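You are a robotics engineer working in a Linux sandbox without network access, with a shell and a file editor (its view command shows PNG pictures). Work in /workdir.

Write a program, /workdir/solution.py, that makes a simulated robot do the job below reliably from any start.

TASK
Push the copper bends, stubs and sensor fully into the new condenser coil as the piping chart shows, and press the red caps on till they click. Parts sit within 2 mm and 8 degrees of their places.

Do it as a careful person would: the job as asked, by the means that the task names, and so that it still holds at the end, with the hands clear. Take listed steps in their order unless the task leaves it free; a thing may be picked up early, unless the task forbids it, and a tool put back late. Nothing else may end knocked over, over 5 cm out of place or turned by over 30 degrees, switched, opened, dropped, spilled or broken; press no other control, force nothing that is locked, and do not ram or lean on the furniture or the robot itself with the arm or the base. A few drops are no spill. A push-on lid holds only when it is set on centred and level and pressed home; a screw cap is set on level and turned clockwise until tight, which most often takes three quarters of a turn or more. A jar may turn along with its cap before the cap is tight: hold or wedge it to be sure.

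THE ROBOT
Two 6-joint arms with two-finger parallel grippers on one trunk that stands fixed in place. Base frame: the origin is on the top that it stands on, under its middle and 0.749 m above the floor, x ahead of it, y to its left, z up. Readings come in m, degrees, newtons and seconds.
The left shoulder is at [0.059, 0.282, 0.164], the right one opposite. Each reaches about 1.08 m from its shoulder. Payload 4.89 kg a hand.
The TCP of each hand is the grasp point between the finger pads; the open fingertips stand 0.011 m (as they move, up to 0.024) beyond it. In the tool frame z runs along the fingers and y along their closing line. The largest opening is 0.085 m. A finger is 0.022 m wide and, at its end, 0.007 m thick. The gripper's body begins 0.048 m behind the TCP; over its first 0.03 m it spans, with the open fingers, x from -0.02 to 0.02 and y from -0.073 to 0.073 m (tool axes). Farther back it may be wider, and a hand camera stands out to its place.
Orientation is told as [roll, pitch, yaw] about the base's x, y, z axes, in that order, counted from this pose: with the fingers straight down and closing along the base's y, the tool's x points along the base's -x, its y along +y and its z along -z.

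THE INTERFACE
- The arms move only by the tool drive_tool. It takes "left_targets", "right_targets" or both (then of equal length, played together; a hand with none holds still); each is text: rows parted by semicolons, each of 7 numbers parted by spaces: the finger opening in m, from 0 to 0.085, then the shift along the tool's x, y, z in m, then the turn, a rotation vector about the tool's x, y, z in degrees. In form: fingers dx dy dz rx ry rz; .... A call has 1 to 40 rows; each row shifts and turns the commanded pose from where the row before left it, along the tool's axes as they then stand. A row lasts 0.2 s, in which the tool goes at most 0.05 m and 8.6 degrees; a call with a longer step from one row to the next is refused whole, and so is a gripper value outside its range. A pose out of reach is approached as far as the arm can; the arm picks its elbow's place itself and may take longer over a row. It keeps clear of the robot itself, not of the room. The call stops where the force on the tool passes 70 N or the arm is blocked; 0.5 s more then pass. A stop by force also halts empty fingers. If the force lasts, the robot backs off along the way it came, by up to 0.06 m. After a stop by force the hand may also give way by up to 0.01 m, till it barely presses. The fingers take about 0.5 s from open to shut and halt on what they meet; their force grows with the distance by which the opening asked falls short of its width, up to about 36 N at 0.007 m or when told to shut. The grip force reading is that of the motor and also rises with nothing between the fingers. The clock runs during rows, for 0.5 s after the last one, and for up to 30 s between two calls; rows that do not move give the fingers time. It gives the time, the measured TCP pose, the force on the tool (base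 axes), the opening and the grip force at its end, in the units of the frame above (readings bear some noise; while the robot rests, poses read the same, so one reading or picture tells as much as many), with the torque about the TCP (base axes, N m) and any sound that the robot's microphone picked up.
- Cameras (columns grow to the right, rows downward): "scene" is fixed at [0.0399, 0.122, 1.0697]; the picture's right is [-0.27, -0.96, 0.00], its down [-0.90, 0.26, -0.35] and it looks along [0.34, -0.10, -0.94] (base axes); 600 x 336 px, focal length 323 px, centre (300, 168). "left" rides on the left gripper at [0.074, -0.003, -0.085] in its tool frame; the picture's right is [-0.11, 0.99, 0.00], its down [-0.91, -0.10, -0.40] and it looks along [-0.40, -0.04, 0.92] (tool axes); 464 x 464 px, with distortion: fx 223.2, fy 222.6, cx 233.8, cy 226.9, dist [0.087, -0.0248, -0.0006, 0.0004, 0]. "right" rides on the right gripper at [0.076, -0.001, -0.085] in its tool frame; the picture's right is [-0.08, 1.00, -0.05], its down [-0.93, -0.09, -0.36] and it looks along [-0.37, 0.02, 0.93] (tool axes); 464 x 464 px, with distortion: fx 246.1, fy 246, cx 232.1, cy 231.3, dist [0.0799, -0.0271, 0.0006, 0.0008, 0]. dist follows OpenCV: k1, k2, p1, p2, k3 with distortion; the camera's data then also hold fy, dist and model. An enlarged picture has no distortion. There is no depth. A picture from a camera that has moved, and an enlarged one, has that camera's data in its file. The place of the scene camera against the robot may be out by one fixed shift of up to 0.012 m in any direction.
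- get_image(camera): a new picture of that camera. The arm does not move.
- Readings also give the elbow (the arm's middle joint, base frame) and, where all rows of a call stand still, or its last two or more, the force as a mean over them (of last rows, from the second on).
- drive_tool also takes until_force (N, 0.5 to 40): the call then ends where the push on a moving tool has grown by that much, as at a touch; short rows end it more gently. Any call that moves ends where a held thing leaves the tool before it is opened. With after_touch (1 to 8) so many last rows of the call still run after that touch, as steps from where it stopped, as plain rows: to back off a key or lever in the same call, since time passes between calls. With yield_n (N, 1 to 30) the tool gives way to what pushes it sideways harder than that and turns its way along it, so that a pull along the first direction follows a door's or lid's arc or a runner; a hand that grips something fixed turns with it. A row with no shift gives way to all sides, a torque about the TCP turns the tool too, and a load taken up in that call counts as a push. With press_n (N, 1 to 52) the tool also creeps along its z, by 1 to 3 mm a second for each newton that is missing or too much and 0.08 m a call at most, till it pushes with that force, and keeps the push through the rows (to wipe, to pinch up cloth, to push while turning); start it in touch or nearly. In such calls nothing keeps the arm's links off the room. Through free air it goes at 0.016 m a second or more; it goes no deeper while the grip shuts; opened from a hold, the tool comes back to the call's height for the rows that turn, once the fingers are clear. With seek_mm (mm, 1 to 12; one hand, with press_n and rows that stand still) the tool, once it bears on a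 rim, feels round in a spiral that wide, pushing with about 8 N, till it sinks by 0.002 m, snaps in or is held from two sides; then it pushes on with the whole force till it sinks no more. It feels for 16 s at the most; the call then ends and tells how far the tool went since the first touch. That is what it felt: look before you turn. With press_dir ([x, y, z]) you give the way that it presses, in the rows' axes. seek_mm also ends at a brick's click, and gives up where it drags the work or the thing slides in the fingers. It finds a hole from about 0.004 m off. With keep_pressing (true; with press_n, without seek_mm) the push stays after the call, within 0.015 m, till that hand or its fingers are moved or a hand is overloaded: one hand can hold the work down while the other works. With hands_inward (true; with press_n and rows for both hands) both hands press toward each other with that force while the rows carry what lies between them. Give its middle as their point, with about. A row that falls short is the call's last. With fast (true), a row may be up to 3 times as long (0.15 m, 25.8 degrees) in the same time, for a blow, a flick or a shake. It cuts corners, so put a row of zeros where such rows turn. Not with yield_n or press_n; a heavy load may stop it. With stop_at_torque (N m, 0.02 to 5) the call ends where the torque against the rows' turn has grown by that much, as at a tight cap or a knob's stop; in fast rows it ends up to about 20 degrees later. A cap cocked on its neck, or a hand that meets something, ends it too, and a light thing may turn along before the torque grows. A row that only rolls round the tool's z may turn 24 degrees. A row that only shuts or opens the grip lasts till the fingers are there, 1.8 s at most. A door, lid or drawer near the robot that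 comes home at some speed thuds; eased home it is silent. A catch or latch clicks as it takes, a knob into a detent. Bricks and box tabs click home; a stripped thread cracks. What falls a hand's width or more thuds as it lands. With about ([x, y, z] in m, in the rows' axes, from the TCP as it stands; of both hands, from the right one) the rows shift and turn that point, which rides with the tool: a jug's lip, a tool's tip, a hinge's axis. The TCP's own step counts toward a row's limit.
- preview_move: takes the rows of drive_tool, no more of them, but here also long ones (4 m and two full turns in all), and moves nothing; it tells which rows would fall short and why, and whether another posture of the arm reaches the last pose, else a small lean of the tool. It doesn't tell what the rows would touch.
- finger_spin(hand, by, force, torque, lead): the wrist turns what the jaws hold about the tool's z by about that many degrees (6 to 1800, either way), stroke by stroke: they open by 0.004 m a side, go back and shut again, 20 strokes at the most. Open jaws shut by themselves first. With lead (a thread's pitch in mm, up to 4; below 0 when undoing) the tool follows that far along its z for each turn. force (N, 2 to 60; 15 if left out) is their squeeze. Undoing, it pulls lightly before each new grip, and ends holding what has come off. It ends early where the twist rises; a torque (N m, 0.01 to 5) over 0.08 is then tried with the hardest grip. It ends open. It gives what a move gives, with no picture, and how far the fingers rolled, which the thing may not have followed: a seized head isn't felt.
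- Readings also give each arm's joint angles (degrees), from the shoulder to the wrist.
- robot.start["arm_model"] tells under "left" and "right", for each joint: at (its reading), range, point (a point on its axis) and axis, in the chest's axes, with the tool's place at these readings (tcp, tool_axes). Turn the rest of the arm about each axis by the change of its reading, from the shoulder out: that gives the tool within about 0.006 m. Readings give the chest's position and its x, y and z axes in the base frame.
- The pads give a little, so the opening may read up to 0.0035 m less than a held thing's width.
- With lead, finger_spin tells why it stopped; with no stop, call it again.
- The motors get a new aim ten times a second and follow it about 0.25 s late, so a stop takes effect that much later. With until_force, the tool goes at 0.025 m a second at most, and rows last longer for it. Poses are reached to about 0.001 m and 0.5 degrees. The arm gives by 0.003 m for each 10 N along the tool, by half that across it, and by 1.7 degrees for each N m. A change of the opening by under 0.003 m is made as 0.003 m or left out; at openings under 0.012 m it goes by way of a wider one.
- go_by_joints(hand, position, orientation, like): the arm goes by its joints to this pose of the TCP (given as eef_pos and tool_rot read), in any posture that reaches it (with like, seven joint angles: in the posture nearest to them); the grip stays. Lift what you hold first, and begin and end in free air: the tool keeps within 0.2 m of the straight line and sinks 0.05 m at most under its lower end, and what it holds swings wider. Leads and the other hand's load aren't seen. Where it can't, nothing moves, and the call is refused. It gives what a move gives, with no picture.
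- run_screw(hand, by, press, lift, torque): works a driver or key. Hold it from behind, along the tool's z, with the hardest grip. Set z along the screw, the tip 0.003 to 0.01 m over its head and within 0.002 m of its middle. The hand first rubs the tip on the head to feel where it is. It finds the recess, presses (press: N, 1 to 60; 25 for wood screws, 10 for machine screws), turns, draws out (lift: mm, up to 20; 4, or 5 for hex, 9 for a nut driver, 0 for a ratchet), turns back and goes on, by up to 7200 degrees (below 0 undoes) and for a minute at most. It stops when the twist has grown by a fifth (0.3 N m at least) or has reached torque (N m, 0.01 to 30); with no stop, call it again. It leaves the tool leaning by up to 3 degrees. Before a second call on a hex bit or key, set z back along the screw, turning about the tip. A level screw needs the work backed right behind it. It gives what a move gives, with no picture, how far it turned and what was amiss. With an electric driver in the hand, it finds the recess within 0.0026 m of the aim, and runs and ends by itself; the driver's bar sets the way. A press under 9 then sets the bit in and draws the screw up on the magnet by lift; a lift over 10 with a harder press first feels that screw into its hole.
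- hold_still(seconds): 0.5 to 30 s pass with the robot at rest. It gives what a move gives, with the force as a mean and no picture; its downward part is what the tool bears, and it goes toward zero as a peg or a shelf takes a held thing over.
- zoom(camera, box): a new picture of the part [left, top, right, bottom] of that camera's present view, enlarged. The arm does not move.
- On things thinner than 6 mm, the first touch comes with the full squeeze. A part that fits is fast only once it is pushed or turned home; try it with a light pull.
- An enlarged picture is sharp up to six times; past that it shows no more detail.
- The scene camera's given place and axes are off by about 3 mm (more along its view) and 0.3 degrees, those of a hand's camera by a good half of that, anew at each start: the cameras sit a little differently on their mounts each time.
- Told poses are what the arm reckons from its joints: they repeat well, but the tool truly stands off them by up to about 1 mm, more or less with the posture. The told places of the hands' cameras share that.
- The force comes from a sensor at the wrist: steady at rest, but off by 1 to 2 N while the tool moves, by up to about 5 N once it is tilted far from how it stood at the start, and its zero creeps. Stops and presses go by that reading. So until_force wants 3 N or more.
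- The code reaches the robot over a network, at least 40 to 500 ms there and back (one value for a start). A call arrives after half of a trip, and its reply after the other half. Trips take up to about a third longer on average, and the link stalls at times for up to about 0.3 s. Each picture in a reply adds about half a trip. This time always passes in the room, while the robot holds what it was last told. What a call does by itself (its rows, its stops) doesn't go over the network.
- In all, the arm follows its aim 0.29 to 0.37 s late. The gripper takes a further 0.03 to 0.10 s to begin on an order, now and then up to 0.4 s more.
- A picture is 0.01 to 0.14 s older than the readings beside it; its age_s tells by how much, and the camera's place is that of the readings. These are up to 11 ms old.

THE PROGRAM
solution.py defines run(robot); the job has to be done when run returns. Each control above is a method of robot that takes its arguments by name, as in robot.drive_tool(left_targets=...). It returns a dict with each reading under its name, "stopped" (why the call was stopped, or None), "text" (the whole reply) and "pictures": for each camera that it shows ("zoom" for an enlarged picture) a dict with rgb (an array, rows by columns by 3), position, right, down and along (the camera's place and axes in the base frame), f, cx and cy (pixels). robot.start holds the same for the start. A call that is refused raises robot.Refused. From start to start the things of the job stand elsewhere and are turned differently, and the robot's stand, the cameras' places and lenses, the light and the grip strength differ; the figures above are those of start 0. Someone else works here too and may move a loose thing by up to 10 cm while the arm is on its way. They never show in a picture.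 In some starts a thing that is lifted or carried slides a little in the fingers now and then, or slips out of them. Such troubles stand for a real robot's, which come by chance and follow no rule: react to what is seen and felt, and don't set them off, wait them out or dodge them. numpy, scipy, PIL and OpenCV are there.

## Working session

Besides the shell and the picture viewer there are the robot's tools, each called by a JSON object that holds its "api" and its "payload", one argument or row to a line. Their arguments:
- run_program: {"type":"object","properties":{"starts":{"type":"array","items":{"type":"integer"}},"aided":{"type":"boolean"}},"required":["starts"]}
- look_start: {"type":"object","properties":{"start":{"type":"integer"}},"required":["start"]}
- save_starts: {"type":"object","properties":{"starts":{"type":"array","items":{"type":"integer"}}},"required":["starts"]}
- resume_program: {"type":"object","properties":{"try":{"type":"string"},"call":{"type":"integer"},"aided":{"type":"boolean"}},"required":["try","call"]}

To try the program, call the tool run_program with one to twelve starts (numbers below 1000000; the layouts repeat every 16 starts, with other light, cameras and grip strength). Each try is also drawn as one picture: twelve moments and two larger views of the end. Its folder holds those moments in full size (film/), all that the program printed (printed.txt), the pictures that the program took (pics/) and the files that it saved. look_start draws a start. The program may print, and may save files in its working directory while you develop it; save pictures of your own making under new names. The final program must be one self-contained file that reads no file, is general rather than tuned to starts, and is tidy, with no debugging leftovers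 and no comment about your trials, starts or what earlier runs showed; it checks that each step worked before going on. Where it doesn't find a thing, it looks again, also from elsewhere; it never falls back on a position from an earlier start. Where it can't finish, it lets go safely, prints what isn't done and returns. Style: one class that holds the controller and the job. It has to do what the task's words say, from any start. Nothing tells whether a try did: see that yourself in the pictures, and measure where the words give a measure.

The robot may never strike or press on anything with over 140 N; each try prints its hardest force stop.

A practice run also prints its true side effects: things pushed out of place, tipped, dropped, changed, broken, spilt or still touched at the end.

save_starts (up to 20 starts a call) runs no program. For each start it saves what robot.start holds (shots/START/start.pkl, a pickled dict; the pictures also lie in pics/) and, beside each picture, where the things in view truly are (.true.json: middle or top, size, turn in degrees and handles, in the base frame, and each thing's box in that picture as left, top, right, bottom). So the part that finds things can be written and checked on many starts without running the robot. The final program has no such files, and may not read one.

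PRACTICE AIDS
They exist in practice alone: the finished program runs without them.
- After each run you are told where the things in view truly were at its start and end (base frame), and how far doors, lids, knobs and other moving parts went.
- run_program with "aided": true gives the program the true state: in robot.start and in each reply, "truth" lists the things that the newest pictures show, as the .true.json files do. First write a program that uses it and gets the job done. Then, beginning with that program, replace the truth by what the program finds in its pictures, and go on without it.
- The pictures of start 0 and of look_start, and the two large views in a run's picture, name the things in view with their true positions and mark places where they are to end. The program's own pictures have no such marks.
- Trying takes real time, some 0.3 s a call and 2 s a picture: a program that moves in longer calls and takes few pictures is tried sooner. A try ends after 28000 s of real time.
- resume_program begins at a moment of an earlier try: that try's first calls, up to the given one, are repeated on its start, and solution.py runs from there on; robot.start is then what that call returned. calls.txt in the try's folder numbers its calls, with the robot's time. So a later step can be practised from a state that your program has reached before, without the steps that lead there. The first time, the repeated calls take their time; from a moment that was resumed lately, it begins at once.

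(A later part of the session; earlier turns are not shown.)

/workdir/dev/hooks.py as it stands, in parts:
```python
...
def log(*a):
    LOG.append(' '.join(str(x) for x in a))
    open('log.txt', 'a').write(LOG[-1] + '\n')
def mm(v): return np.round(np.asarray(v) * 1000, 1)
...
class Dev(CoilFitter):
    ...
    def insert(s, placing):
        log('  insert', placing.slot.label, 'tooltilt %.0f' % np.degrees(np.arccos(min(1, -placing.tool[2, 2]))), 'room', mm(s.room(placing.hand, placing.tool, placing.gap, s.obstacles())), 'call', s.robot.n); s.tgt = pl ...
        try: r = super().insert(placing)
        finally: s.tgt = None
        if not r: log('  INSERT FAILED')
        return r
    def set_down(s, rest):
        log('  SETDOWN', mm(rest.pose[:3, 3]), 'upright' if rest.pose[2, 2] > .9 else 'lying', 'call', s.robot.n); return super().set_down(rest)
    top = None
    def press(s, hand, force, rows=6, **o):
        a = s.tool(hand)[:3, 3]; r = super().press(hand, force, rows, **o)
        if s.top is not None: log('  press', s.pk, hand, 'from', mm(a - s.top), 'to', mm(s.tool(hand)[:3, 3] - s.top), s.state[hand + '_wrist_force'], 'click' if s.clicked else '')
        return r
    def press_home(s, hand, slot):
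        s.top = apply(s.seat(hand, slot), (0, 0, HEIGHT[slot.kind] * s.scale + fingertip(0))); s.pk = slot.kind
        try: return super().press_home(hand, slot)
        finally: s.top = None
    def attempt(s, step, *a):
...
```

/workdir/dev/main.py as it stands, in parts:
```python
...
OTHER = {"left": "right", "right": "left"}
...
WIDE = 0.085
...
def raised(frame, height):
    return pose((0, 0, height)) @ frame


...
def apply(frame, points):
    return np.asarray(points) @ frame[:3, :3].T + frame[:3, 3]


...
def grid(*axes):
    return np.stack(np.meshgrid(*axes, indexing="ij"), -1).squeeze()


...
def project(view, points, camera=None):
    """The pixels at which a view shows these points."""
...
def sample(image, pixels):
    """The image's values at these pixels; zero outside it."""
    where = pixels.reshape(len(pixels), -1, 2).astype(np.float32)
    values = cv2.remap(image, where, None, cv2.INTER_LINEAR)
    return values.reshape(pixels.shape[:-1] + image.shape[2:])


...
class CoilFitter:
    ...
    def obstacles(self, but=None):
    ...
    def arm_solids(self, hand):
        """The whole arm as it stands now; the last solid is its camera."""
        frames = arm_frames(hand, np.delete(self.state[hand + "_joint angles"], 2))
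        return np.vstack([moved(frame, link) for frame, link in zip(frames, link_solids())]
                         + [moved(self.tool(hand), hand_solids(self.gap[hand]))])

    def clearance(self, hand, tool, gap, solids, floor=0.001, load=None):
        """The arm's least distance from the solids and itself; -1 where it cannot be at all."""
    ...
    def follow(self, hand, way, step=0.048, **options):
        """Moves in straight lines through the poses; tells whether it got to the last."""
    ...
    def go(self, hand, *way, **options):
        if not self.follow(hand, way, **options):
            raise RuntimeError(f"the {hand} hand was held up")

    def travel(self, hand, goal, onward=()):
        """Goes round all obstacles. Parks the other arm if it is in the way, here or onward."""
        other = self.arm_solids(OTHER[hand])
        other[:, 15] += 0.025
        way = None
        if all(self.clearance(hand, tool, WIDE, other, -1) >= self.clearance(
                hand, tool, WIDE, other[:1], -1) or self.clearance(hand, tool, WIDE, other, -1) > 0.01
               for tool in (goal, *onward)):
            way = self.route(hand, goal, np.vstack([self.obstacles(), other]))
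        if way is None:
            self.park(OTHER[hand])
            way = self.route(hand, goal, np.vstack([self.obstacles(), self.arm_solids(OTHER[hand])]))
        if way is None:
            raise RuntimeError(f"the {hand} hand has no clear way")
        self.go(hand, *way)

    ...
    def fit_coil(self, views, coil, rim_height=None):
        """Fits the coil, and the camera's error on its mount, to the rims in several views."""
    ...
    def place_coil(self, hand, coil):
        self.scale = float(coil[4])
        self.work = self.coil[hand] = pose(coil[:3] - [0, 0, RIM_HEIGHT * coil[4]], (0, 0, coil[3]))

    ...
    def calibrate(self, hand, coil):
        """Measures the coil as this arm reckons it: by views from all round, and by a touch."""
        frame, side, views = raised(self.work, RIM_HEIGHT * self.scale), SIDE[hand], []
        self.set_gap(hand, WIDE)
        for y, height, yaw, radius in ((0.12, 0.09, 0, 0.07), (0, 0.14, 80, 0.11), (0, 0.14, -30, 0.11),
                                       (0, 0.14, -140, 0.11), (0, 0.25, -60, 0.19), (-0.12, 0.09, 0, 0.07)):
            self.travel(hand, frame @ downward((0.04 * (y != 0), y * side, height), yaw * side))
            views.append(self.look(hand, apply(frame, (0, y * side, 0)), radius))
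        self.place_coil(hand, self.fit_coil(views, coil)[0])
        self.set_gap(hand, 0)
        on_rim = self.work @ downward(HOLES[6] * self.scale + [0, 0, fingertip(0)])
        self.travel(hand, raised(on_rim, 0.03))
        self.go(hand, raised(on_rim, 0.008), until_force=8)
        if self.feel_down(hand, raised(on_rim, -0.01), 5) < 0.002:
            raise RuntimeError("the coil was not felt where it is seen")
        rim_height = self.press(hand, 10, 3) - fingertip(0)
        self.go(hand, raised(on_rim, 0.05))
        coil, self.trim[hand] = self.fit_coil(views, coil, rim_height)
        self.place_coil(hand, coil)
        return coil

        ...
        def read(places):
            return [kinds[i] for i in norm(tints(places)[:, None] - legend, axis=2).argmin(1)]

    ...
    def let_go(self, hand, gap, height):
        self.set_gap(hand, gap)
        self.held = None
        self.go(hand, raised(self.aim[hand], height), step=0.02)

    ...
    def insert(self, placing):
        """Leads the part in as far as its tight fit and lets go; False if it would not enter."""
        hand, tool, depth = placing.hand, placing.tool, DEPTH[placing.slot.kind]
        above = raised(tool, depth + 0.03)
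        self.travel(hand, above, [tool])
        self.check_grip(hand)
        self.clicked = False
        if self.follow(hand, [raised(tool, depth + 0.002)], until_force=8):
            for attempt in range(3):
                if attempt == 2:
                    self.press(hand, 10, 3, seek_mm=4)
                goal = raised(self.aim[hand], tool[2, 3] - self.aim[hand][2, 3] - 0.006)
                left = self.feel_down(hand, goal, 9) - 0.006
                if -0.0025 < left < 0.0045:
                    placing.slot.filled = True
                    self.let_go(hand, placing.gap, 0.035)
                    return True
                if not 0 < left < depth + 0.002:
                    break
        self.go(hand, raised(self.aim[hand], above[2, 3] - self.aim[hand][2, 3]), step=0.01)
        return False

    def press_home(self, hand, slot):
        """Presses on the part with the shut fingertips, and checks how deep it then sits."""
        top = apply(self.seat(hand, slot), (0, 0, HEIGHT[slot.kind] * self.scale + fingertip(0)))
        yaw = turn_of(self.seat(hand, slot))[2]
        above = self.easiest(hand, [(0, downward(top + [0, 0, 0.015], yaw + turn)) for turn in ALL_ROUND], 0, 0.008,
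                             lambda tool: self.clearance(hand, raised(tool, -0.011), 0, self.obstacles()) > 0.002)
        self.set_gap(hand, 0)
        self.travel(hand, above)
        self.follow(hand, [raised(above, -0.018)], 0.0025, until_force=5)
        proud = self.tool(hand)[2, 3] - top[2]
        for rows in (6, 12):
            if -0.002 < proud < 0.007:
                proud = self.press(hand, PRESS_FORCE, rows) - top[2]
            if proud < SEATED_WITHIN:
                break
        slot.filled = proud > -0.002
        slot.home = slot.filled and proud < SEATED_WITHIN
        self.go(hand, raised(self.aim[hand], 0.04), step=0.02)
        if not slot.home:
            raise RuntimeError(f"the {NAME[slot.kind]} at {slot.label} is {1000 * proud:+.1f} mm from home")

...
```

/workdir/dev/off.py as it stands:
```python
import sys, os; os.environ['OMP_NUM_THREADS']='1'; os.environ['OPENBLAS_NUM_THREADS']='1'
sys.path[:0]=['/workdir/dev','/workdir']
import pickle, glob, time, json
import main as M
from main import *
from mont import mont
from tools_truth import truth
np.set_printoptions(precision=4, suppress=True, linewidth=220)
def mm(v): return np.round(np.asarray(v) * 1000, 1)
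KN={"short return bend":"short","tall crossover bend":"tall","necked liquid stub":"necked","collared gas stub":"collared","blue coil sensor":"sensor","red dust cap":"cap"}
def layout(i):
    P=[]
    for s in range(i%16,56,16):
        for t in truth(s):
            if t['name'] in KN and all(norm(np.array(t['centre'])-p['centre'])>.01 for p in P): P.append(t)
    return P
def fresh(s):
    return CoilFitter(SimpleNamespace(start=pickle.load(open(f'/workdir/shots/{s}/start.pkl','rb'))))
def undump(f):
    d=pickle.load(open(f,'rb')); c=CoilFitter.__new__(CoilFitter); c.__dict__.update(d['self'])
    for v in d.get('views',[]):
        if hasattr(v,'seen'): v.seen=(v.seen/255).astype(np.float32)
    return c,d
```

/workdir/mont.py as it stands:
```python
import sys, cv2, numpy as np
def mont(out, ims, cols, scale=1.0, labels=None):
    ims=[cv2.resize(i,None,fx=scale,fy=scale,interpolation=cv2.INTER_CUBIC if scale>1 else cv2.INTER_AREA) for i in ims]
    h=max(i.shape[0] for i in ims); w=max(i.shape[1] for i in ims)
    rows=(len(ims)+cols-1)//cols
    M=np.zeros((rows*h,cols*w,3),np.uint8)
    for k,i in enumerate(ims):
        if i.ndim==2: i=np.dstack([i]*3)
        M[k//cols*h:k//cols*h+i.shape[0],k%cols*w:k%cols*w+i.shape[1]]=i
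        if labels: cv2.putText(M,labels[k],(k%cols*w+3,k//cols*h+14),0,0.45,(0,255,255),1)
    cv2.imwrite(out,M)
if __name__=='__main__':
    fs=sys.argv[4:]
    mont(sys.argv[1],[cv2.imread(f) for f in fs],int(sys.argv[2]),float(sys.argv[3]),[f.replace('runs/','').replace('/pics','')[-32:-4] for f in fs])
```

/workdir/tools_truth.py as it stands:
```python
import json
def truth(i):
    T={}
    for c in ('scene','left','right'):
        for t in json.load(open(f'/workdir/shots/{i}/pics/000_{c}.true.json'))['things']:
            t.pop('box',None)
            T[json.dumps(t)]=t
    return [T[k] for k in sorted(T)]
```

```bash
cd /workdir && python3 - <<'E'
s=open('dev/main.py').read()
s=s.replace('''    def travel(self, hand, goal, onward=()):
        """Goes round all obstacles. Parks the other arm if it is in the way, here or onward."""
        other = self.arm_solids(OTHER[hand])
        other[:, 15] += 0.025
        way = None
        if all(self.clearance(hand, tool, WIDE, other, -1) >= self.clearance(
                hand, tool, WIDE, other[:1], -1) or self.clearance(hand, tool, WIDE, other, -1) > 0.01
               for tool in (goal, *onward)):
''','''    def back_off(self, hand, height, step=0.02):
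        """Rises out of a touch, after which the arm's aim has to be read anew."""
        self.follow(hand, [raised(self.aim[hand], height)], step)
        self.aim[hand] = self.tool(hand)

    def travel(self, hand, goal, onward=()):
        """Goes round all obstacles. Parks the other arm if it is in the way, here or onward."""
        other = self.arm_solids(OTHER[hand])
        other[:, 15] += 0.03
        way = None
        if all(self.clearance(hand, tool, self.gap[hand], other, -1) > 0 for tool in onward):
''')
s=s.replace("self.go(hand, raised(on_rim, 0.05))","self.back_off(hand, 0.05)")
s=s.replace("self.go(hand, raised(self.aim[hand], height), step=0.02)","self.back_off(hand, height)")
s=s.replace("self.go(hand, raised(self.aim[hand], above[2, 3] - self.aim[hand][2, 3]), step=0.01)","self.back_off(hand, above[2, 3] - self.aim[hand][2, 3], 0.01)")
s=s.replace("self.go(hand, raised(self.aim[hand], 0.04), step=0.02)","self.back_off(hand, 0.05)")
open('dev/main.py','w').write(s)
h=open('dev/hooks.py').read()
h=h.replace('''    top = None
''','''    def back_off(s, hand, height, *a):
        p = s.aim[hand][:3, 3] + [0, 0, height]; super().back_off(hand, height, *a); log('  backoff', mm(s.aim[hand][:3, 3] - p))
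    top = None
''')
open('dev/hooks.py','w').write(h)
E
cat dev/main.py dev/hooks.py > solution.py && python3 -c "import solution"
```

```text
(no output)
```

{"api": "run_program", "payload": {
  "starts": [0],
  "aided": true
}}

```text
start 0: the program ran to its end; ended at 1172 s after 647 calls; force stops 1, the hardest at 70 N; side effects: none; picture: runs/010_start0/film.png
truly, at the start (base frame, m): short return bend middle [0.48, 0.374, 0.01], turned -121.0 degrees; short return bend middle [0.541, 0.283, 0.01], turned 82.0 degrees; short return bend middle [0.413, 0.41, 0.01], turned 75.0 degrees; short return bend middle [0.439, -0.16, 0.01], turned -117.0 degrees; short return bend middle [0.436, -0.428, 0.01], turned -75.0 degrees; short return bend middle [0.197, -0.427, 0.01], turned 73.0 degrees; short return bend middle [0.482, -0.335, 0.01], turned 116.0 degrees; tall crossover bend middle [0.374, 0.302, 0.026], turned -93.0 degrees; collared gas stub middle [0.444, 0.158, 0.017], turned -113.0 degrees; tall crossover bend middle [0.353, -0.319, 0.026], turned -92.0 degrees; collared gas stub middle [0.343, -0.43, 0.017], turned -91.0 degrees; blue coil sensor middle [0.379, 0.061, 0.012], turned 63.0 degrees; red dust cap middle [0.239, -0.09, 0.0], turned -61.0 degrees; red dust cap middle [0.446, -0.279, 0.0], turned 8.0 degrees; piping chart middle [0.584, -0.048, 0.122], turned -93.0 degrees; black test plug middle [0.39, 0.512, -0.002], turned 100.0 degrees
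truly, at the end (base frame, m): short return bend middle [0.31, 0.12, 0.096], turned -92.0 degrees; short return bend middle [0.32, 0.018, 0.096], turned 28.0 degrees; short return bend middle [0.322, 0.065, 0.096], turned 148.0 degrees; short return bend middle [0.313, -0.183, 0.096], turned 148.0 degrees; short return bend middle [0.328, -0.145, 0.096], turned 88.0 degrees; short return bend middle [0.318, -0.043, 0.096], turned 28.0 degrees; short return bend middle [0.316, -0.09, 0.096], turned 148.0 degrees; tall crossover bend middle [0.322, 0.065, 0.105], turned -122.0 degrees; necked liquid stub middle [0.333, -0.005, 0.1], turned -154.0 degrees; collared gas stub middle [0.337, 0.119, 0.103], turned -117.0 degrees; tall crossover bend middle [0.317, -0.09, 0.105], turned -122.0 degrees; necked liquid stub middle [0.305, -0.02, 0.1], turned -42.0 degrees; blue coil sensor middle [0.169, 0.119, -0.003], turned 68.0 degrees; red dust cap middle [0.446, -0.279, 0.0], turned 8.0 degrees; piping chart middle [0.584, -0.048, 0.122], turned -93.0 degrees; red test plug middle [0.239, 0.439, -0.002], turned 75.0 degrees
Setback: the sensor cannot be gripped where it is
Setback: no sensor is there on a closer look
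Setback: the sensor cannot be gripped where it is
Setback: the sensor cannot be gripped where it is
Setback: no sensor is there on a closer look
Setback: the sensor is not in the fingers
Setback: the sensor cannot be gripped where it is
Setback: the sensor cannot be gripped where it is
Not done: collared stub at front 11, cap at front 11, sensor at the well
```

```bash
cd /workdir/runs/010_start0 && cut -c1-190 log.txt | head -150
```

```text
coil [ 0.318  -0.0115  0.0882 -1.9401  1.003 ] [ 0.   0.1 -0.3] [-0.0223 -0.1339  0.1133] None
coil [ 0.3193 -0.0124  0.0893 -1.9567  0.9998] [0.5 1.  0.4] [-0.081  -0.2288  0.1177] None
  feel [-0.   0.   7.3] [-0.5, 0.1, 0.4]
  backoff [-0.1 -0.1 -4.6]
coil [ 0.3193 -0.0124  0.0866 -1.9605  0.9999] [0.4 0.1 2.9] [-0.0609 -0.2334  0.1115] 0.08658571608492266
coil [ 0.3192 -0.0128  0.0856 -1.869   1.001 ] [-1.4 -0.5 -0.2] [-0.2519  0.1484  0.0286] None
  feel [-0.2 -0.3 11. ] [0.4, -0.2, 0.3]
  backoff [ 0.  -0.1 -4.3]
coil [ 0.3192 -0.0128  0.0866 -1.8781  1.001 ] [-1.5 -0.2 -1. ] [-0.262   0.1513  0.0399] 0.08658571608492266
chart [ 0.1859 -0.0256  0.    ] True
survey 7 call 71 cpu 8.2
    S 0.83 short at [412.6 409.8   9.8] tilt 0.0 ERR [-0.4 -0.2 -0.2] truetilt 0 dyaw 0.0
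    S 0.82 short at [ 197.5 -428.     9.8] tilt 0.0 ERR [ 0.5 -1.  -0.2] truetilt 0 dyaw 2.0
    S 0.82 short at [208.9 331.    9.8] tilt 0.0
    S 0.81 short at [480.4 374.7   9.8] tilt 0.0 ERR [ 0.4  0.7 -0.2] truetilt 0 dyaw 1.0
    S 0.80 short at [ 438.9 -159.9    9.8] tilt 0.0 ERR [-0.1  0.1 -0.2] truetilt 0 dyaw -3.0
    S 0.80 short at [ 436.2 -428.4    9.8] tilt 0.0 ERR [ 0.2 -0.4 -0.2] truetilt 0 dyaw 0.0
    S 0.78 short at [ 482.7 -335.3    9.8] tilt 0.0 ERR [ 0.7 -0.3 -0.2] truetilt 0 dyaw 4.0
    S 0.77 cap at [ 445.5 -280.1    4. ] tilt 0.0 ERR [-0.5 -1.1  4. ] truetilt 0
    S 0.76 short at [540.4 282.6   9.8] tilt 0.0 ERR [-0.6 -0.4 -0.2] truetilt 0 dyaw 8.0
    S 0.72 tall at [ 354.1 -319.1   25.8] tilt 0.0 ERR [ 1.1 -0.1 -0.2] truetilt 0 dyaw 2.0
    S 0.71 cap at [240.1 -90.2   4.5] tilt 90.0 ERR [ 1.1 -0.2  4.5] truetilt 0
    S 0.71 necked at [ 365.2 -396.1   13.5] tilt 0.0 ERR [ 0.2 -0.1 -0.5] truetilt 0
    S 0.70 necked at [240.6  64.3  17.5] tilt 0.0
    S 0.69 tall at [374.5 301.5  25.8] tilt 0.0 ERR [ 0.5 -0.5 -0.2] truetilt 0 dyaw 3.0
    S 0.63 necked at [444.8 158.2  21.5] tilt 0.0
    S 0.61 sensor at [277.1 598.8  -2.8] tilt 90.0
    S 0.55 necked at [ 343.  -429.8   21.5] tilt 0.0
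    S 0.54 sensor at [378.6  61.2  12.3] tilt 0.0
    S 0.54 necked at [284.7 532.7  -2.5] tilt 90.0
    S 0.46 cap at [239.6 444.    0.5] tilt 90.0
HANDLE short [412.6 409.8   9.8] call 71 t 109.1 cpu 11
  fit 8 2 q 0.95 short at [413.4 410.3   9.2] tilt 0.6 ERR [ 0.4  0.3 -0.8] truetilt 0 dyaw 0.3
  pick left w 12.0 cost -1.0 tooltilt 1 room 6.3 q [-21.  -2. 144. 143.  90.  55.] call 75
  picked 12.4 t 140.5
  held 9 q 0.90 foot moved [-0.2  0.7 -0.4] [-0.8  0.3 -0.2] short at [405.7  25.2 202.6] tilt 0.8 ERR [-0.3  0.2 -0.4] truetilt 1 dyaw 0.2
  insert front 1-back 1 tooltilt 1 room 13.9 call 86
  feel [0.3 0.2 0.2] [0.0, 0.0, 0.2]
  backoff [-0.5 -0.3  0.2]
  press short left from [ 0.3 -0.5 -0.3] to [ 0.3 -0.6 -1. ] [-11.8, 6.5, 47.9] 
  backoff [ -0.1   0.8 -17.9]
HANDLE short [480.4 374.7   9.8] call 96 t 170.9 cpu 12
  fit 10 2 q 0.95 short at [480.1 374.2   9.5] tilt 0.3 ERR [ 0.1  0.2 -0.5] truetilt 0 dyaw 0.4
  pick left w 12.0 cost -0.9 tooltilt 0 room 18.0 q [-12.   7. 134. 141.  90.  47.] call 100
  picked 12.4 t 191.6
  held 11 q 0.90 foot moved [-0.1 -0.  -0.2] [-0.4  0.   0.1] short at [405.7  24.6 202.6] tilt 0.6 ERR [-0.3 -0.4 -0.4] truetilt 1 dyaw 0.3
  insert front 2-front 3 tooltilt 0 room 14.3 call 110
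  feel [0.4 0.4 0.2] [0.1, -0.2, 0.8]
  backoff [-0.1  0.1  0.4]
  press short left from [ 0.2 -0.6 -0.2] to [ 1.4 -0.2 -0.8] [-8.3, 7.1, 50.3] 
  backoff [ -1.7   0.2 -18.6]
HANDLE short [208.9 331.    9.8] call 120 t 218.2 cpu 13
  fit 12 2 q 0.94 short at [208.3 331.4   9.1] tilt 0.1 ERR [ 0.3 -0.6 -0.9] truetilt 0 dyaw -0.4
  pick left w 12.0 cost 0.0 tooltilt 15 room 10.5 q [  4. -30. 159. 120. 102. -54.] call 124
  picked 12.4 t 238.8
  held 13 q 0.90 foot moved [ 0.6  0.2 -0.3] [-0.1  0.3 -0.2] short at [406.3  24.6 202.3] tilt 14.5 ERR [ 0.3 -0.4 -0.7] truetilt 15 dyaw 0.3
  insert front 4-back 4 tooltilt 15 room 11.5 call 134
  feel [ 0.5 -0.1 -0.1] [-1.2, 0.4, 0.2]
  backoff [-0.1  0.2  0.4]
   STOP call 143 stopped in row 5 (left hand): the force on the tool passed its limit at 70 N (the readings are from after the stop); the commanded pose is now the measured one
   NOTE call 143 t 262.0 ['stops so far: 1, the hardest at 70 N']
  press short left from [-0.  -0.  -0.2] to [-0.2 -0.2 -0.3] [0.0, 0.9, 2.0] 
   NOTE call 144 t 263.4 ['stops so far: 1, the hardest at 70 N']
  backoff [-0.1  0.1 -0.7]
HANDLE short [540.4 282.6   9.8] call 144 t 263.4 cpu 14
   NOTE call 145 t 266.1 ['stops so far: 1, the hardest at 70 N']
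   NOTE call 147 t 270.7 ['stops so far: 1, the hardest at 70 N']
  fit 14 2 q 0.95 short at [541.1 282.4   9.6] tilt 0.3 ERR [ 0.1 -0.6 -0.4] truetilt 0 dyaw 0.1
  pick left w 12.0 cost -0.6 tooltilt 0 room 16.8 q [  0.  16. 122. 138.  90.  83.] call 148
   NOTE call 149 t 272.6 ['stops so far: 1, the hardest at 70 N']
   NOTE call 150 t 278.1 ['stops so far: 1, the hardest at 70 N']
   NOTE call 152 t 281.5 ['stops so far: 1, the hardest at 70 N']
   NOTE call 153 t 282.9 ['stops so far: 1, the hardest at 70 N']
   NOTE call 154 t 284.7 ['stops so far: 1, the hardest at 70 N']
  picked 12.4 t 284.7
   NOTE call 155 t 287.2 ['stops so far: 1, the hardest at 70 N']
   NOTE call 157 t 290.1 ['stops so far: 1, the hardest at 70 N']
  held 15 q 0.91 foot moved [-0.1  0.2 -0.2] [-0.4  0.2 -0.2] short at [405.   24.8 202.5] tilt 0.4 ERR [ 0.  -0.2 -0.5] truetilt 1 dyaw 0.1
  insert front 6-back 5 tooltilt 1 room 14.8 call 158
   NOTE call 159 t 293.0 ['stops so far: 1, the hardest at 70 N']
   NOTE call 160 t 295.0 ['stops so far: 1, the hardest at 70 N']
   NOTE call 161 t 298.7 ['stops so far: 1, the hardest at 70 N']
  feel [ 0.1 -0.2  0.1] [0.3, 0.1, 0.7]
   NOTE call 162 t 300.1 ['stops so far: 1, the hardest at 70 N']
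   NOTE call 163 t 301.3 ['stops so far: 1, the hardest at 70 N']
  backoff [-0.2  0.1  0. ]
   NOTE call 164 t 302.7 ['stops so far: 1, the hardest at 70 N']
   NOTE call 165 t 303.7 ['stops so far: 1, the hardest at 70 N']
   NOTE call 166 t 306.3 ['stops so far: 1, the hardest at 70 N']
   NOTE call 167 t 308.2 ['stops so far: 1, the hardest at 70 N']
  press short left from [-0.6  0.2 -0.3] to [ 0.6 -1.6 -0.7] [-8.2, 3.1, 49.1] 
   NOTE call 168 t 309.7 ['stops so far: 1, the hardest at 70 N']
  backoff [ -0.3   1.4 -19.7]
HANDLE short [ 438.9 -159.9    9.8] call 168 t 309.7 cpu 15
   NOTE call 169 t 312.7 ['stops so far: 1, the hardest at 70 N']
   NOTE call 171 t 317.6 ['stops so far: 1, the hardest at 70 N']
   NOTE call 172 t 320.4 ['stops so far: 1, the hardest at 70 N']
  fit 16 2 q 0.95 short at [ 438.6 -159.3    9. ] tilt 0.3 ERR [-0.4  0.7 -1. ] truetilt 0 dyaw 0.1
  pick right w 12.0 cost 0.1 tooltilt 0 room 37.1 q [ 17.  12. 128. 140.  90. -46.] call 173
   NOTE call 174 t 322.5 ['stops so far: 1, the hardest at 70 N']
   NOTE call 175 t 326.5 ['stops so far: 1, the hardest at 70 N']
   NOTE call 177 t 329.9 ['stops so far: 1, the hardest at 70 N']
   NOTE call 178 t 331.3 ['stops so far: 1, the hardest at 70 N']
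   NOTE call 179 t 333.1 ['stops so far: 1, the hardest at 70 N']
  picked 12.4 t 333.1
   NOTE call 180 t 335.0 ['stops so far: 1, the hardest at 70 N']
   NOTE call 181 t 339.0 ['stops so far: 1, the hardest at 70 N']
   NOTE call 182 t 340.9 ['stops so far: 1, the hardest at 70 N']
   NOTE call 184 t 343.8 ['stops so far: 1, the hardest at 70 N']
  held 17 q 0.92 foot moved [-0.8 -0.9 -0.6] [ 0.4  0.1 -0.2] short at [403.2 -56.7 201.3] tilt 0.3 ERR [ 1.2 -0.7 -0.7] truetilt 0 dyaw 0.5
  insert front 12-back 12 tooltilt 0 room 14.4 call 185
   NOTE call 186 t 346.0 ['stops so far: 1, the hardest at 70 N']
   NOTE call 187 t 347.9 ['stops so far: 1, the hardest at 70 N']
   NOTE call 188 t 351.4 ['stops so far: 1, the hardest at 70 N']
  feel [ 0.8 -0.5 -0.3] [0.6, -0.3, 0.3]
   NOTE call 189 t 352.9 ['stops so far: 1, the hardest at 70 N']
   NOTE call 190 t 354.1 ['stops so far: 1, the hardest at 70 N']
  backoff [-1.1  0.1  0.3]
   NOTE call 191 t 355.4 ['stops so far: 1, the hardest at 70 N']
   NOTE call 192 t 356.4 ['stops so far: 1, the hardest at 70 N']
   NOTE call 193 t 358.9 ['stops so far: 1, the hardest at 70 N']
   NOTE call 194 t 360.9 ['stops so far: 1, the hardest at 70 N']
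  press short right from [ 0.5 -0.2 -0.4] to [ 1.2  1.2 -0.8] [-11.7, -1.6, 48.7] 
   NOTE call 195 t 362.3 ['stops so far: 1, the hardest at 70 N']
  backoff [ -1.3  -1.2 -18.3]
HANDLE short [ 436.2 -428.4    9.8] call 195 t 362.3 cpu 16
   NOTE call 196 t 364.5 ['stops so far: 1, the hardest at 70 N']
   NOTE call 198 t 366.6 ['stops so far: 1, the hardest at 70 N']
  fit 18 2 q 0.95 short at [ 436.3 -428.3    9.1] tilt 0.2 ERR [ 0.3 -0.3 -0.9] truetilt 0 dyaw 0.4
  pick right w 12.0 cost -1.0 tooltilt 0 room 30.9 q [-22.   1. 141. 142.  90.  52.] call 199
   NOTE call 200 t 368.6 ['stops so far: 1, the hardest at 70 N']
   NOTE call 201 t 371.4 ['stops so far: 1, the hardest at 70 N']
   NOTE call 203 t 374.9 ['stops so far: 1, the hardest at 70 N']
   NOTE call 204 t 376.2 ['stops so far: 1, the hardest at 70 N']
   NOTE call 205 t 378.1 ['stops so far: 1, the hardest at 70 N']
  picked 12.4 t 378.1
   NOTE call 206 t 381.1 ['stops so far: 1, the hardest at 70 N']
   NOTE call 208 t 383.9 ['stops so far: 1, the hardest at 70 N']
  held 19 q 0.91 foot moved [-1.   0.1 -0.5] [ 0.1  0.2 -0.3] short at [403.5 -55.3 201.9] tilt 0.1 ERR [ 1.5  0.7 -0.1] truetilt 0 dyaw 0.5
  insert back 10-back 11 tooltilt 0 room 14.3 call 209
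   NOTE call 210 t 386.5 ['stops so far: 1, the hardest at 70 N']
   NOTE call 211 t 388.4 ['stops so far: 1, the hardest at 70 N']
   NOTE call 212 t 391.9 ['stops so far: 1, the hardest at 70 N']
  feel [0.2 0.9 0. ] [0.2, 0.9, 1.0]
   NOTE call 213 t 393.3 ['stops so far: 1, the hardest at 70 N']
   NOTE call 214 t 394.5 ['stops so far: 1, the hardest at 70 N']
  backoff [-0.7 -0.9 -0.2]
   NOTE call 215 t 395.9 ['stops so far: 1, the hardest at 70 N']
   NOTE call 216 t 396.9 ['stops so far: 1, the hardest at 70 N']
   NOTE call 217 t 399.5 ['stops so far: 1, the hardest at 70 N']
```

View /workdir/runs/010_start0/film.png

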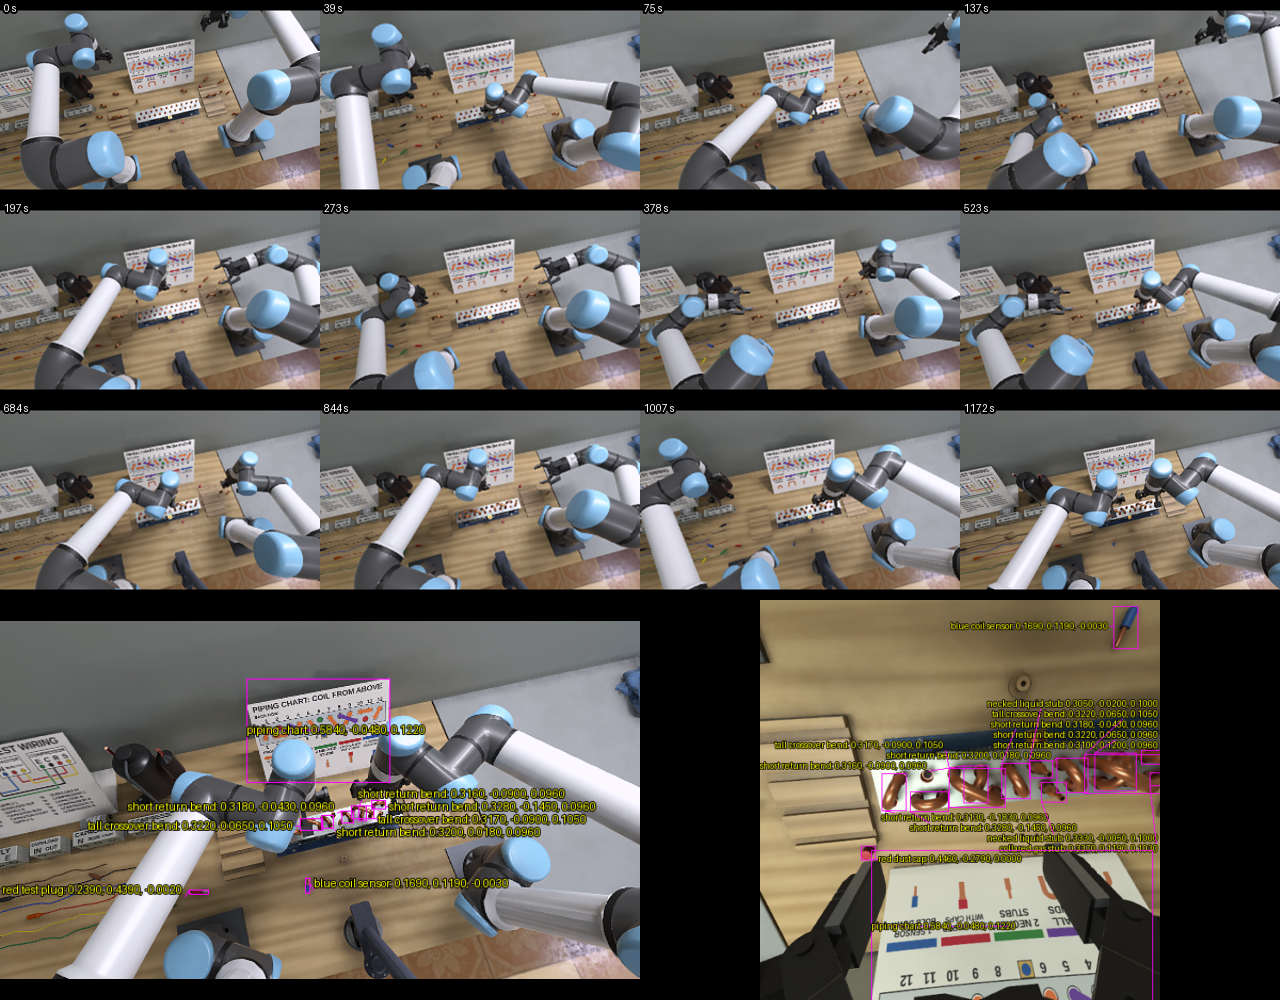

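```bash
cd /workdir/runs/010_start0 && grep -v -e "stops so far: 1, the hardest at 70 N'\]" -e backoff log.txt | cut -c1-170 | awk '/HANDLE tall/{f=1} f'; grep heard log.txt | cut -c1-100
```

```text
HANDLE tall [ 354.1 -319.1   25.8] call 267 t 488.9 cpu 19
  fit 24 2 q 0.93 tall at [ 353.5 -319.3   25.7] tilt 0.1 ERR [ 0.5 -0.3 -0.3] truetilt 0 dyaw 0.1
  pick right w 12.0 cost -0.6 tooltilt 0 room 30.8 q [ -7. -14. 148. 133.  90. -95.] call 271
  picked 12.0 t 511.7
  held 25 q 0.92 foot moved [-0.2 -1.7  0.6] [ 0.5 -0.2 -0. ] tall at [403.6 -56.8 192.5] tilt 0.5 ERR [ 0.6 -0.8 -1.5] truetilt 0 dyaw 0.0
  insert front 10-back 8 tooltilt 1 room 6.2 call 281
  feel [ 0.4  0.  -0.5] [-0.2, -0.2, 0.1]
  press tall right from [ 0.2 -0.2  0.3] to [ 0.5 -0.5 -0.6] [-11.0, -8.5, 49.7] 
HANDLE tall [374.5 301.5  25.8] call 291 t 537.1 cpu 20
  fit 26 2 q 0.92 tall at [373.8 301.4  25.5] tilt 0.2 ERR [-0.2 -0.6 -0.5] truetilt 0 dyaw 0.2
  pick left w 12.0 cost -0.3 tooltilt 0 room 30.6 q [ -3.  -9. 144. 135.  90.  85.] call 295
  picked 12.0 t 559.1
  held 27 q 0.93 foot moved [0.2 0.  0.2] [ 1.2  0.4 -0.1] tall at [406.   23.4 192.9] tilt 1.2 ERR [ 0.  -0.6 -1.1] truetilt 1 dyaw 0.6
  insert front 5-back 3 tooltilt 1 room 4.6 call 307
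  feel [ 0.4 -0.2  0.1] [-0.7, 0.8, 0.8]
  press tall left from [-0.1  0.8  0.3] to [ 2.8 -1.3 -0.2] [-3.2, 4.2, 49.3] 
HANDLE necked [444.8 158.2  21.5] call 317 t 590.6 cpu 21
  fit 28 2 q 0.77 collared at [444.5 157.8  15.9] tilt 0.7 ERR [ 0.5 -0.2 -1.1] truetilt 0
  pick left w 12.0 cost -0.5 tooltilt 1 room 23.8 q [ 18.  11. 126. 136.  90.  19.] call 321
  picked 12.4 t 609.1
  held 29 q 0.90 foot moved [-0.2  0.5 -0.9] [-0.  -0.4  0. ] collared at [405.5  24.1 193.4] tilt 0.4 ERR [0.5 0.1 0.4] truetilt 1
  insert back 2 tooltilt 0 room 5.3 call 331
  feel [-0.   0.1  0.5] [-0.1, 0.3, 0.6]
  press collared left from [ 0.2 -0.2  0.6] to [ 1.3 -0.5  0.4] [-6.4, 4.6, 49.6] 
HANDLE necked [240.6  64.3  17.5] call 341 t 632.6 cpu 22
  fit 30 2 q 0.81 necked at [239.7  64.1  12.7] tilt 0.1 ERR [-0.3  0.1 -1.3] truetilt 0
  pick left w 6.3 cost -0.2 tooltilt 0 room 8.2 q [ 44.   3. 137. 140.  90.  40.] call 345
  picked 6.1 t 647.2
  held 31 q 0.91 foot moved [ 0.8  0.4 -1. ] [-0.4  0.4 -0. ] necked at [405.4  25.1 198. ] tilt 0.7 ERR [ 0.4  0.1 -0. ] truetilt 0
  insert back 6 tooltilt 1 room 9.4 call 355
  feel [0.  0.1 0.4] [-0.4, 0.1, 1.0]
  press necked left from [ 0.5 -0.4  0.7] to [ 1.1 -0.8  0.5] [-5.4, 5.4, 50.7] 
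HANDLE necked [ 365.2 -396.1   13.5] call 365 t 670.9 cpu 23
  fit 32 2 q 0.84 necked at [ 365.6 -396.1   12.9] tilt 0.3 ERR [ 0.6 -0.1 -1.1] truetilt 0
  pick right w 6.3 cost -0.9 tooltilt 0 room 12.8 q [-21. -12. 149. 138.  90. -23.] call 369
  picked 6.1 t 690.3
  held 33 q 0.91 foot moved [-1.7 -0.5 -0.7] [ 0.4  0.  -0. ] necked at [405.4 -56.9 197.8] tilt 0.2 ERR [ 1.4 -0.9 -0.2] truetilt 0
  insert front 7 tooltilt 0 room 6.1 call 381
  feel [ 0.7 -0.2  0.2] [0.4, -0.3, -0.4]
  press necked right from [0.1 0.3 0.6] to [2.5 1.4 0.4] [-2.3, -3.9, 48.7] 
survey 34 call 416 cpu 3.0
    S 0.74 cap at [ 445.5 -280.1    4. ] tilt 0.0 ERR [-0.5 -1.1  4. ] truetilt 0
    S 0.72 cap at [238.6 -90.2   8. ] tilt 0.0 ERR [-0.4 -0.2  8. ] truetilt 0
    S 0.69 sensor at [275.5 596.   -2.8] tilt 90.0
    S 0.64 necked at [ 343.  -429.9   21.5] tilt 0.0
    S 0.48 cap at [239.6 444.   -0. ] tilt 0.0
    S 0.45 necked at [284.7 559.8  -2.5] tilt 90.0
    S 0.43 sensor at [380.1  59.7  16.3] tilt 0.0 ERR [ 1.1 -1.3  4.3] truetilt 0
survey 35 call 440 cpu 2.7
    S 0.78 cap at [ 445.5 -280.1    4. ] tilt 0.0 ERR [-0.5 -1.1  4. ] truetilt 0
    S 0.75 cap at [240.1 -90.2   4. ] tilt 0.0 ERR [ 1.1 -0.2  4. ] truetilt 0
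    S 0.57 sensor at [278.7 600.2  -2.8] tilt 90.0
    S 0.54 necked at [ 341.5 -429.8   21.5] tilt 0.0
    S 0.51 necked at [286.3 529.6  13.5] tilt 90.0
    S 0.47 cap at [241.2 442.4   4.5] tilt 90.0
    S 0.46 sensor at [378.6  59.7  16.3] tilt 0.0
survey 36 call 464 cpu 2.5
    S 0.77 cap at [ 445.5 -280.1    4. ] tilt 0.0 ERR [-0.5 -1.1  4. ] truetilt 0
    S 0.71 cap at [240.1 -90.2   4.5] tilt 90.0 ERR [ 1.1 -0.2  4.5] truetilt 0
    S 0.62 sensor at [277.1 597.3  -2.8] tilt 90.0
    S 0.54 necked at [ 343.  -429.9   21.5] tilt 0.0
    S 0.52 sensor at [378.6  61.2  12.3] tilt 0.0
    S 0.51 necked at [284.7 550.7   5.5] tilt 90.0
    S 0.44 cap at [241.2 444.    0.5] tilt 90.0
HANDLE sensor [378.6  61.2  12.3] call 464 t 810.5 cpu 34
  fit 37 2 q 0.75 sensor at [379.   60.5  12.4] tilt 0.4 ERR [ 0.  -0.5  0.4] truetilt 0
  pick left w 11.4 cost 1.0 tooltilt 15 room 7.7 q [ 27.  17. 118. 122.  81.  39.] call 468
  picked 11.5 t 835.8
  held 38 q 0.75 foot moved [-0.5  0.5 -0.5] [-0.6  0.2 -0.2] sensor at [407.1  22.7 200.5] tilt 15.0 ERR [ 0.1 -0.3  0.5] truetilt 15
  insert the well tooltilt 15 room 6.1 call 479
  feel [ 0.5  0.1 15. ] [-2.2, 0.8, 1.5]
  feel [ 0.5  0.1 15. ] [-1.6, 1.0, 1.2]
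  feel [-1.7  1.   7.7] [-0.6, -0.2, -1.0]
  INSERT FAILED
  held 39 q 0.73 foot moved [-3.7 -0.5 -1.9] [ 0.8 -7.5  0.2] sensor at [408.2  25.6 201.6] tilt 22.7 ERR [ 0.2 -0.4  0.6] truetilt 22
  insert the well tooltilt 22 room 5.3 call 490
  feel [ 0.4 -0.3 17.9] [-2.0, 1.0, 1.6]
  feel [ 0.5 -0.3 17.8] [-2.1, 1.1, 1.3]
  feel [ 2.8 -2.5  9.1] [-1.2, 0.4, -0.1]
  INSERT FAILED
  held 40 q 0.70 foot moved [ 2.1  0.4 -1.4] [-0.6  2.6 -0.2] sensor at [406.6  25.7 203.5] tilt 19.7 ERR [-0.4 -0.3  1.5] truetilt 19
  insert the well tooltilt 20 room 3.9 call 501
  feel [ 0.3 -0.2 16.1] [-0.3, 0.2, -3.8]
  feel [ 0.3 -0.5 15.3] [-1.9, 1.0, 0.9]
  feel [-1.2  0.1 10. ] [1.2, -1.2, 0.5]
  INSERT FAILED
  SETDOWN [183.2 111.7  -8.5] upright call 508
  feel [ 0.3 -0.1  4.3] [-2.0, 0.1, 0.9]
HANDLE sensor [183.2 111.7  12.3] call 513 t 953.8 cpu 35
  fit 41 2 q 0.86 sensor at [167.7 117.   -2.5] tilt 90.4 ERR [ 0.7 -1.   0.5] truetilt 90
SETBACK the sensor cannot be gripped where it is call 517 t 957.8 ['handle', 'handle']
HANDLE sensor [277.1 597.3  -2.8] call 518 t 959.6 cpu 36
  fit 43 2 q 0.44 sensor at [288.  608.2   0.7] tilt 90.1
  fit 44 3 q 0.42 sensor at [279.6 596.   -1.9] tilt 89.8
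SETBACK no sensor is there on a closer look call 524 t 971.5 ['handle', 'handle', 'examine']
HANDLE sensor [167.7 117.   -2.5] call 525 t 973.3 cpu 36
  fit 46 2 q 0.88 sensor at [167.8 117.   -3. ] tilt 90.2 ERR [ 0.8 -1.   0. ] truetilt 90
SETBACK the sensor cannot be gripped where it is call 529 t 980.7 ['handle', 'handle']
HANDLE sensor [167.8 117.   -3. ] call 530 t 982.5 cpu 37
  fit 48 2 q 0.89 sensor at [167.6 117.2  -2.9] tilt 89.6 ERR [ 0.6 -0.8  0.1] truetilt 90
SETBACK the sensor cannot be gripped where it is call 534 t 986.0 ['handle', 'handle']
survey 50 call 560 cpu 2.5
    S 0.73 cap at [ 445.5 -280.1    4. ] tilt 0.0 ERR [-0.5 -1.1  4. ] truetilt 0
    S 0.73 cap at [238.6 -90.2   8. ] tilt 0.0 ERR [-0.4 -0.2  8. ] truetilt 0
    S 0.70 sensor at [275.5 596.   -2.8] tilt 90.0
    S 0.69 sensor at [147.9 122.5  -2.8] tilt 90.0 ERR [-19.1   4.5   0.2] truetilt 90
    S 0.62 necked at [ 343.  -429.9   21.5] tilt 0.0
    S 0.52 necked at [283.1 556.8   5.5] tilt 90.0
    S 0.47 cap at [239.6 442.5  -0. ] tilt 0.0
HANDLE sensor [275.5 596.   -2.8] call 560 t 1017.9 cpu 40
  fit 51 2 q 0.42 sensor at [282.3 599.6  -2. ] tilt 89.7
  fit 52 3 q 0.42 sensor at [282.4 599.8  -2.2] tilt 89.9
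SETBACK no sensor is there on a closer look call 566 t 1032.1 ['handle', 'handle', 'examine']
HANDLE sensor [147.9 122.5  -2.8] call 567 t 1033.9 cpu 41
  fit 54 2 q 0.78 sensor at [166.2 117.5   0. ] tilt 88.6 ERR [-0.8 -0.5  3. ] truetilt 90
  pick left w 11.4 cost 3.9 tooltilt 32 room 25.4 q [ 72.   8. 152. 167. 121.  47.] call 571
SETBACK the sensor is not in the fingers call 576 t 1051.5 ['handle', 'handle', 'pick', 'pick', 'check_grip']
   STOP call 577 stopped in row 3 (left hand): the held thing left the tool; the commanded pose is now the measured one
HANDLE sensor [166.2 117.5   0. ] call 577 t 1052.7 cpu 41
  fit 56 2 q 0.88 sensor at [168.6 118.9  -3.3] tilt 89.8 ERR [-0.4 -0.1 -0.3] truetilt 90
SETBACK the sensor cannot be gripped where it is call 581 t 1057.9 ['handle', 'handle']
HANDLE sensor [168.6 118.9  -3.3] call 582 t 1059.7 cpu 42
  fit 58 2 q 0.87 sensor at [168.6 119.   -3. ] tilt 89.7 ERR [-0.4  0.   0. ] truetilt 90
SETBACK the sensor cannot be gripped where it is call 586 t 1063.6 ['handle', 'handle']
survey 60 call 612 cpu 3.2
    S 0.79 cap at [ 445.5 -280.1    4. ] tilt 0.0 ERR [-0.5 -1.1  4. ] truetilt 0
    S 0.75 cap at [240.1 -90.2   4. ] tilt 0.0 ERR [ 1.1 -0.2  4. ] truetilt 0
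    S 0.66 sensor at [149.5 125.5   1.2] tilt 90.0 ERR [-19.5   6.5   4.2] truetilt 90
    S 0.57 sensor at [277.2 598.7  -2.8] tilt 90.0
    S 0.55 necked at [ 343.  -429.9   21.5] tilt 0.0
    S 0.55 necked at [286.4 528.1  -2.5] tilt 90.0
    S 0.48 cap at [241.2 443.9   4.5] tilt 90.0
HANDLE cap [240.1 -90.2   4. ] call 612 t 1094.9 cpu 46
  fit 61 2 q 0.87 cap at [239.  -89.8   0.2] tilt 0.4 ERR [0.  0.2 0.2] truetilt 0
  pick right w 18.0 cost 0.9 tooltilt 0 room 6.9 q [ 41.   4. 143. 146.  90.  13.] call 616
  picked 18.5 t 1119.8
  held 62 q 0.80 foot moved [-1.1 -0.  -0.6] [-0.1 -1.3  0. ] cap at [408.4 -59.2 211. ] tilt 1.3 ERR [ 1.4 -0.2  1. ] truetilt 0
  insert back 2 tooltilt 1 room 4.1 call 627
  feel [0.2 0.1 2.2] [0.4, -0.3, 1.0]
  press cap right from [ 0.3 -0.1  1.6] to [ 1.3  2.  -0.1] [-3.2, -3.8, 48.2] click
END 14 calls 640 pics 185 t 1161.2 real 1004 cpu 47
FINAL necked front 7 [-0.5  0.1  0.4] 0 [0.078, 0.122]
FINAL collared front 11 MISSING
FINAL cap front 11 MISSING
FINAL collared back 2 [0.1 0.4 0.4] 0 [0.078, 0.128]
FINAL cap back 2 [ 0.1  0.4 -0.1] 0 [0.116, 0.133]
FINAL necked back 6 [0.2 0.5 0.4] 0 [0.078, 0.122]
FINAL short front 1-back 1 [-0.8  0.2  0.2] 0 [0.078, 0.115]
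FINAL short front 2-front 3 [-0.1  0.6  0.2] 0 [0.078, 0.115]
FINAL short front 4-back 4 [0.3 0.3 0.2] 0 [0.078, 0.115]
FINAL tall front 5-back 3 [0.3 0.3 1.1] 0 [0.078, 0.132]
FINAL short front 6-back 5 [-0.2 -0.2  0.2] 0 [0.078, 0.115]
FINAL short front 8-back 7 [-0.1  0.8  0.2] 0 [0.078, 0.115]
FINAL short front 9-back 9 [-0.6  0.3  0.2] 0 [0.078, 0.115]
FINAL tall front 10-back 8 [0.4 0.3 1.1] 0 [0.078, 0.132]
FINAL short front 12-back 12 [-0.6  0.4  0.2] 0 [0.078, 0.115]
FINAL short back 10-back 11 [-0.3  0.1  0.2] 0 [0.078, 0.115]
FINAL sensor the well MISSING
   NOTE call 636 t 1148.6 ['heard: snap', 'stops so far: 1, the hardest at 70 N']
```

```bash
cd /workdir && sed -n 62,80p runs/008_start0/printed.txt | cut -c1-330; cd dev; python3 - <<'E'
from off import *
ims=[]
for f in ('003','005'):
    c,d=undump(glob.glob(f'../runs/010_start0/{f}_coil.pkl')[0])
    coil,trim=c.fit_coil(d['views'],d['coil'],d['rim']); c.place_coil('left',coil)
    for v in d['views'][1:5]:
        P=apply(c.work,grid(np.arange(-.055,-.029,.0001),np.arange(-.013,.013,.0001),.092))
        im=sample(v.rgb,project(v,P,v.camera@trim))[...,::-1].copy()
        cv2.circle(im,(130,130),60,(0,255,0)); cv2.circle(im,(130,130),1,(0,255,0)); ims.append(im)
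mont('../pics/a.png',ims,4)
E
```

```text
grip [0.3791, 0.06, 0.0434] [0.0, 0.2, -0.1] [-0.5, -0.2, 0.2] 0.0115 []
target [ 0.27563773 -0.00933754] rim touch at 0.1354
hover [0.276, -0.0093, 0.1396] [0.0, 0.1, -0.1] [-0.1, -0.3, -0.2] 0.0115 []
   TRUE [('blue coil sensor', [0.276, -0.009, 0.108], 63.0, 1, [0.087, 0.129])]
STOP stopped in row 9 (right hand): the force on the tool changed by as much as was asked; the commanded pose now lies on the row's line, as far along as the tool got
touch [0.2759, -0.0092, 0.1343] [0.0, 0.1, -0.1] [-0.3, -0.2, 0.2] 0.0115 ["stopped in row 9 (right hand): the force on the tool changed by as much as was asked; the commanded pose now lies on the row's line, as far along as the tool got"]
STOP stopped in row 3 (right hand): it sank and bears again, or is held from two sides; the commanded pose is now the measured one
seek [0.2774, -0.0105, 0.1152] [-0.3, 0.0, -0.1] [-0.5, 0.3, 1.2] 0.0115 ['the right tool went since the first touch: [0.0013, -0.0013, -0.019]', 'stopped in row 3 (right hand): it sank and bears again, or is held from two sides; the commanded pose is now the measured one']
STOP stopped in row 17 (right hand): the force on the tool changed by as much as was asked; the commanded pose now lies on the row's line, as far along as the tool got
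push [0.2783, -0.0104, 0.1063] [-0.6, -0.2, 0.0] [-1.0, -0.1, 0.4] 0.0115 ["stopped in row 17 (right hand): the force on the tool changed by as much as was asked; the commanded pose now lies on the row's line, as far along as the tool got"]
relax [0.2782, -0.0104, 0.1064] [-0.6, -0.3, 0.0] [1.9, -0.8, 0.1] 0.0115 []
   TRUE [('blue coil sensor', [0.277, -0.011, 0.085], 62.0, 1, [0.064, 0.106])]
STOP stopped in row 14 (right hand): the force on the tool changed by as much as was asked; the commanded pose now lies on the row's line, as far along as the tool got
top [0.2758, -0.009, 0.13] [0.1, 0.0, 0.0] [-0.3, -0.3, 0.4] 0.0 ["stopped in row 14 (right hand): the force on the tool changed by as much as was asked; the commanded pose now lies on the row's line, as far along as the tool got"]
press [0.2763, -0.009, 0.1294] [0.0, -0.5, 0.0] [-7.2, -10.5, 51.1] 0.0 []
   TRUE [('blue coil sensor', [0.278, -0.011, 0.085], 62.0, 1, [0.064, 0.106])]
grip [0.2388, -0.0899, 0.0215] [0.0, 0.1, 0.0] [0.2, -0.3, -0.1] 0.0181 []
target [ 0.30035701 -0.14352812] rim touch at 0.1575
hover [0.3008, -0.1439, 0.162] [0.3, 0.0, 87.9] [-0.5, 0.2, -0.4] 0.0181 []
```

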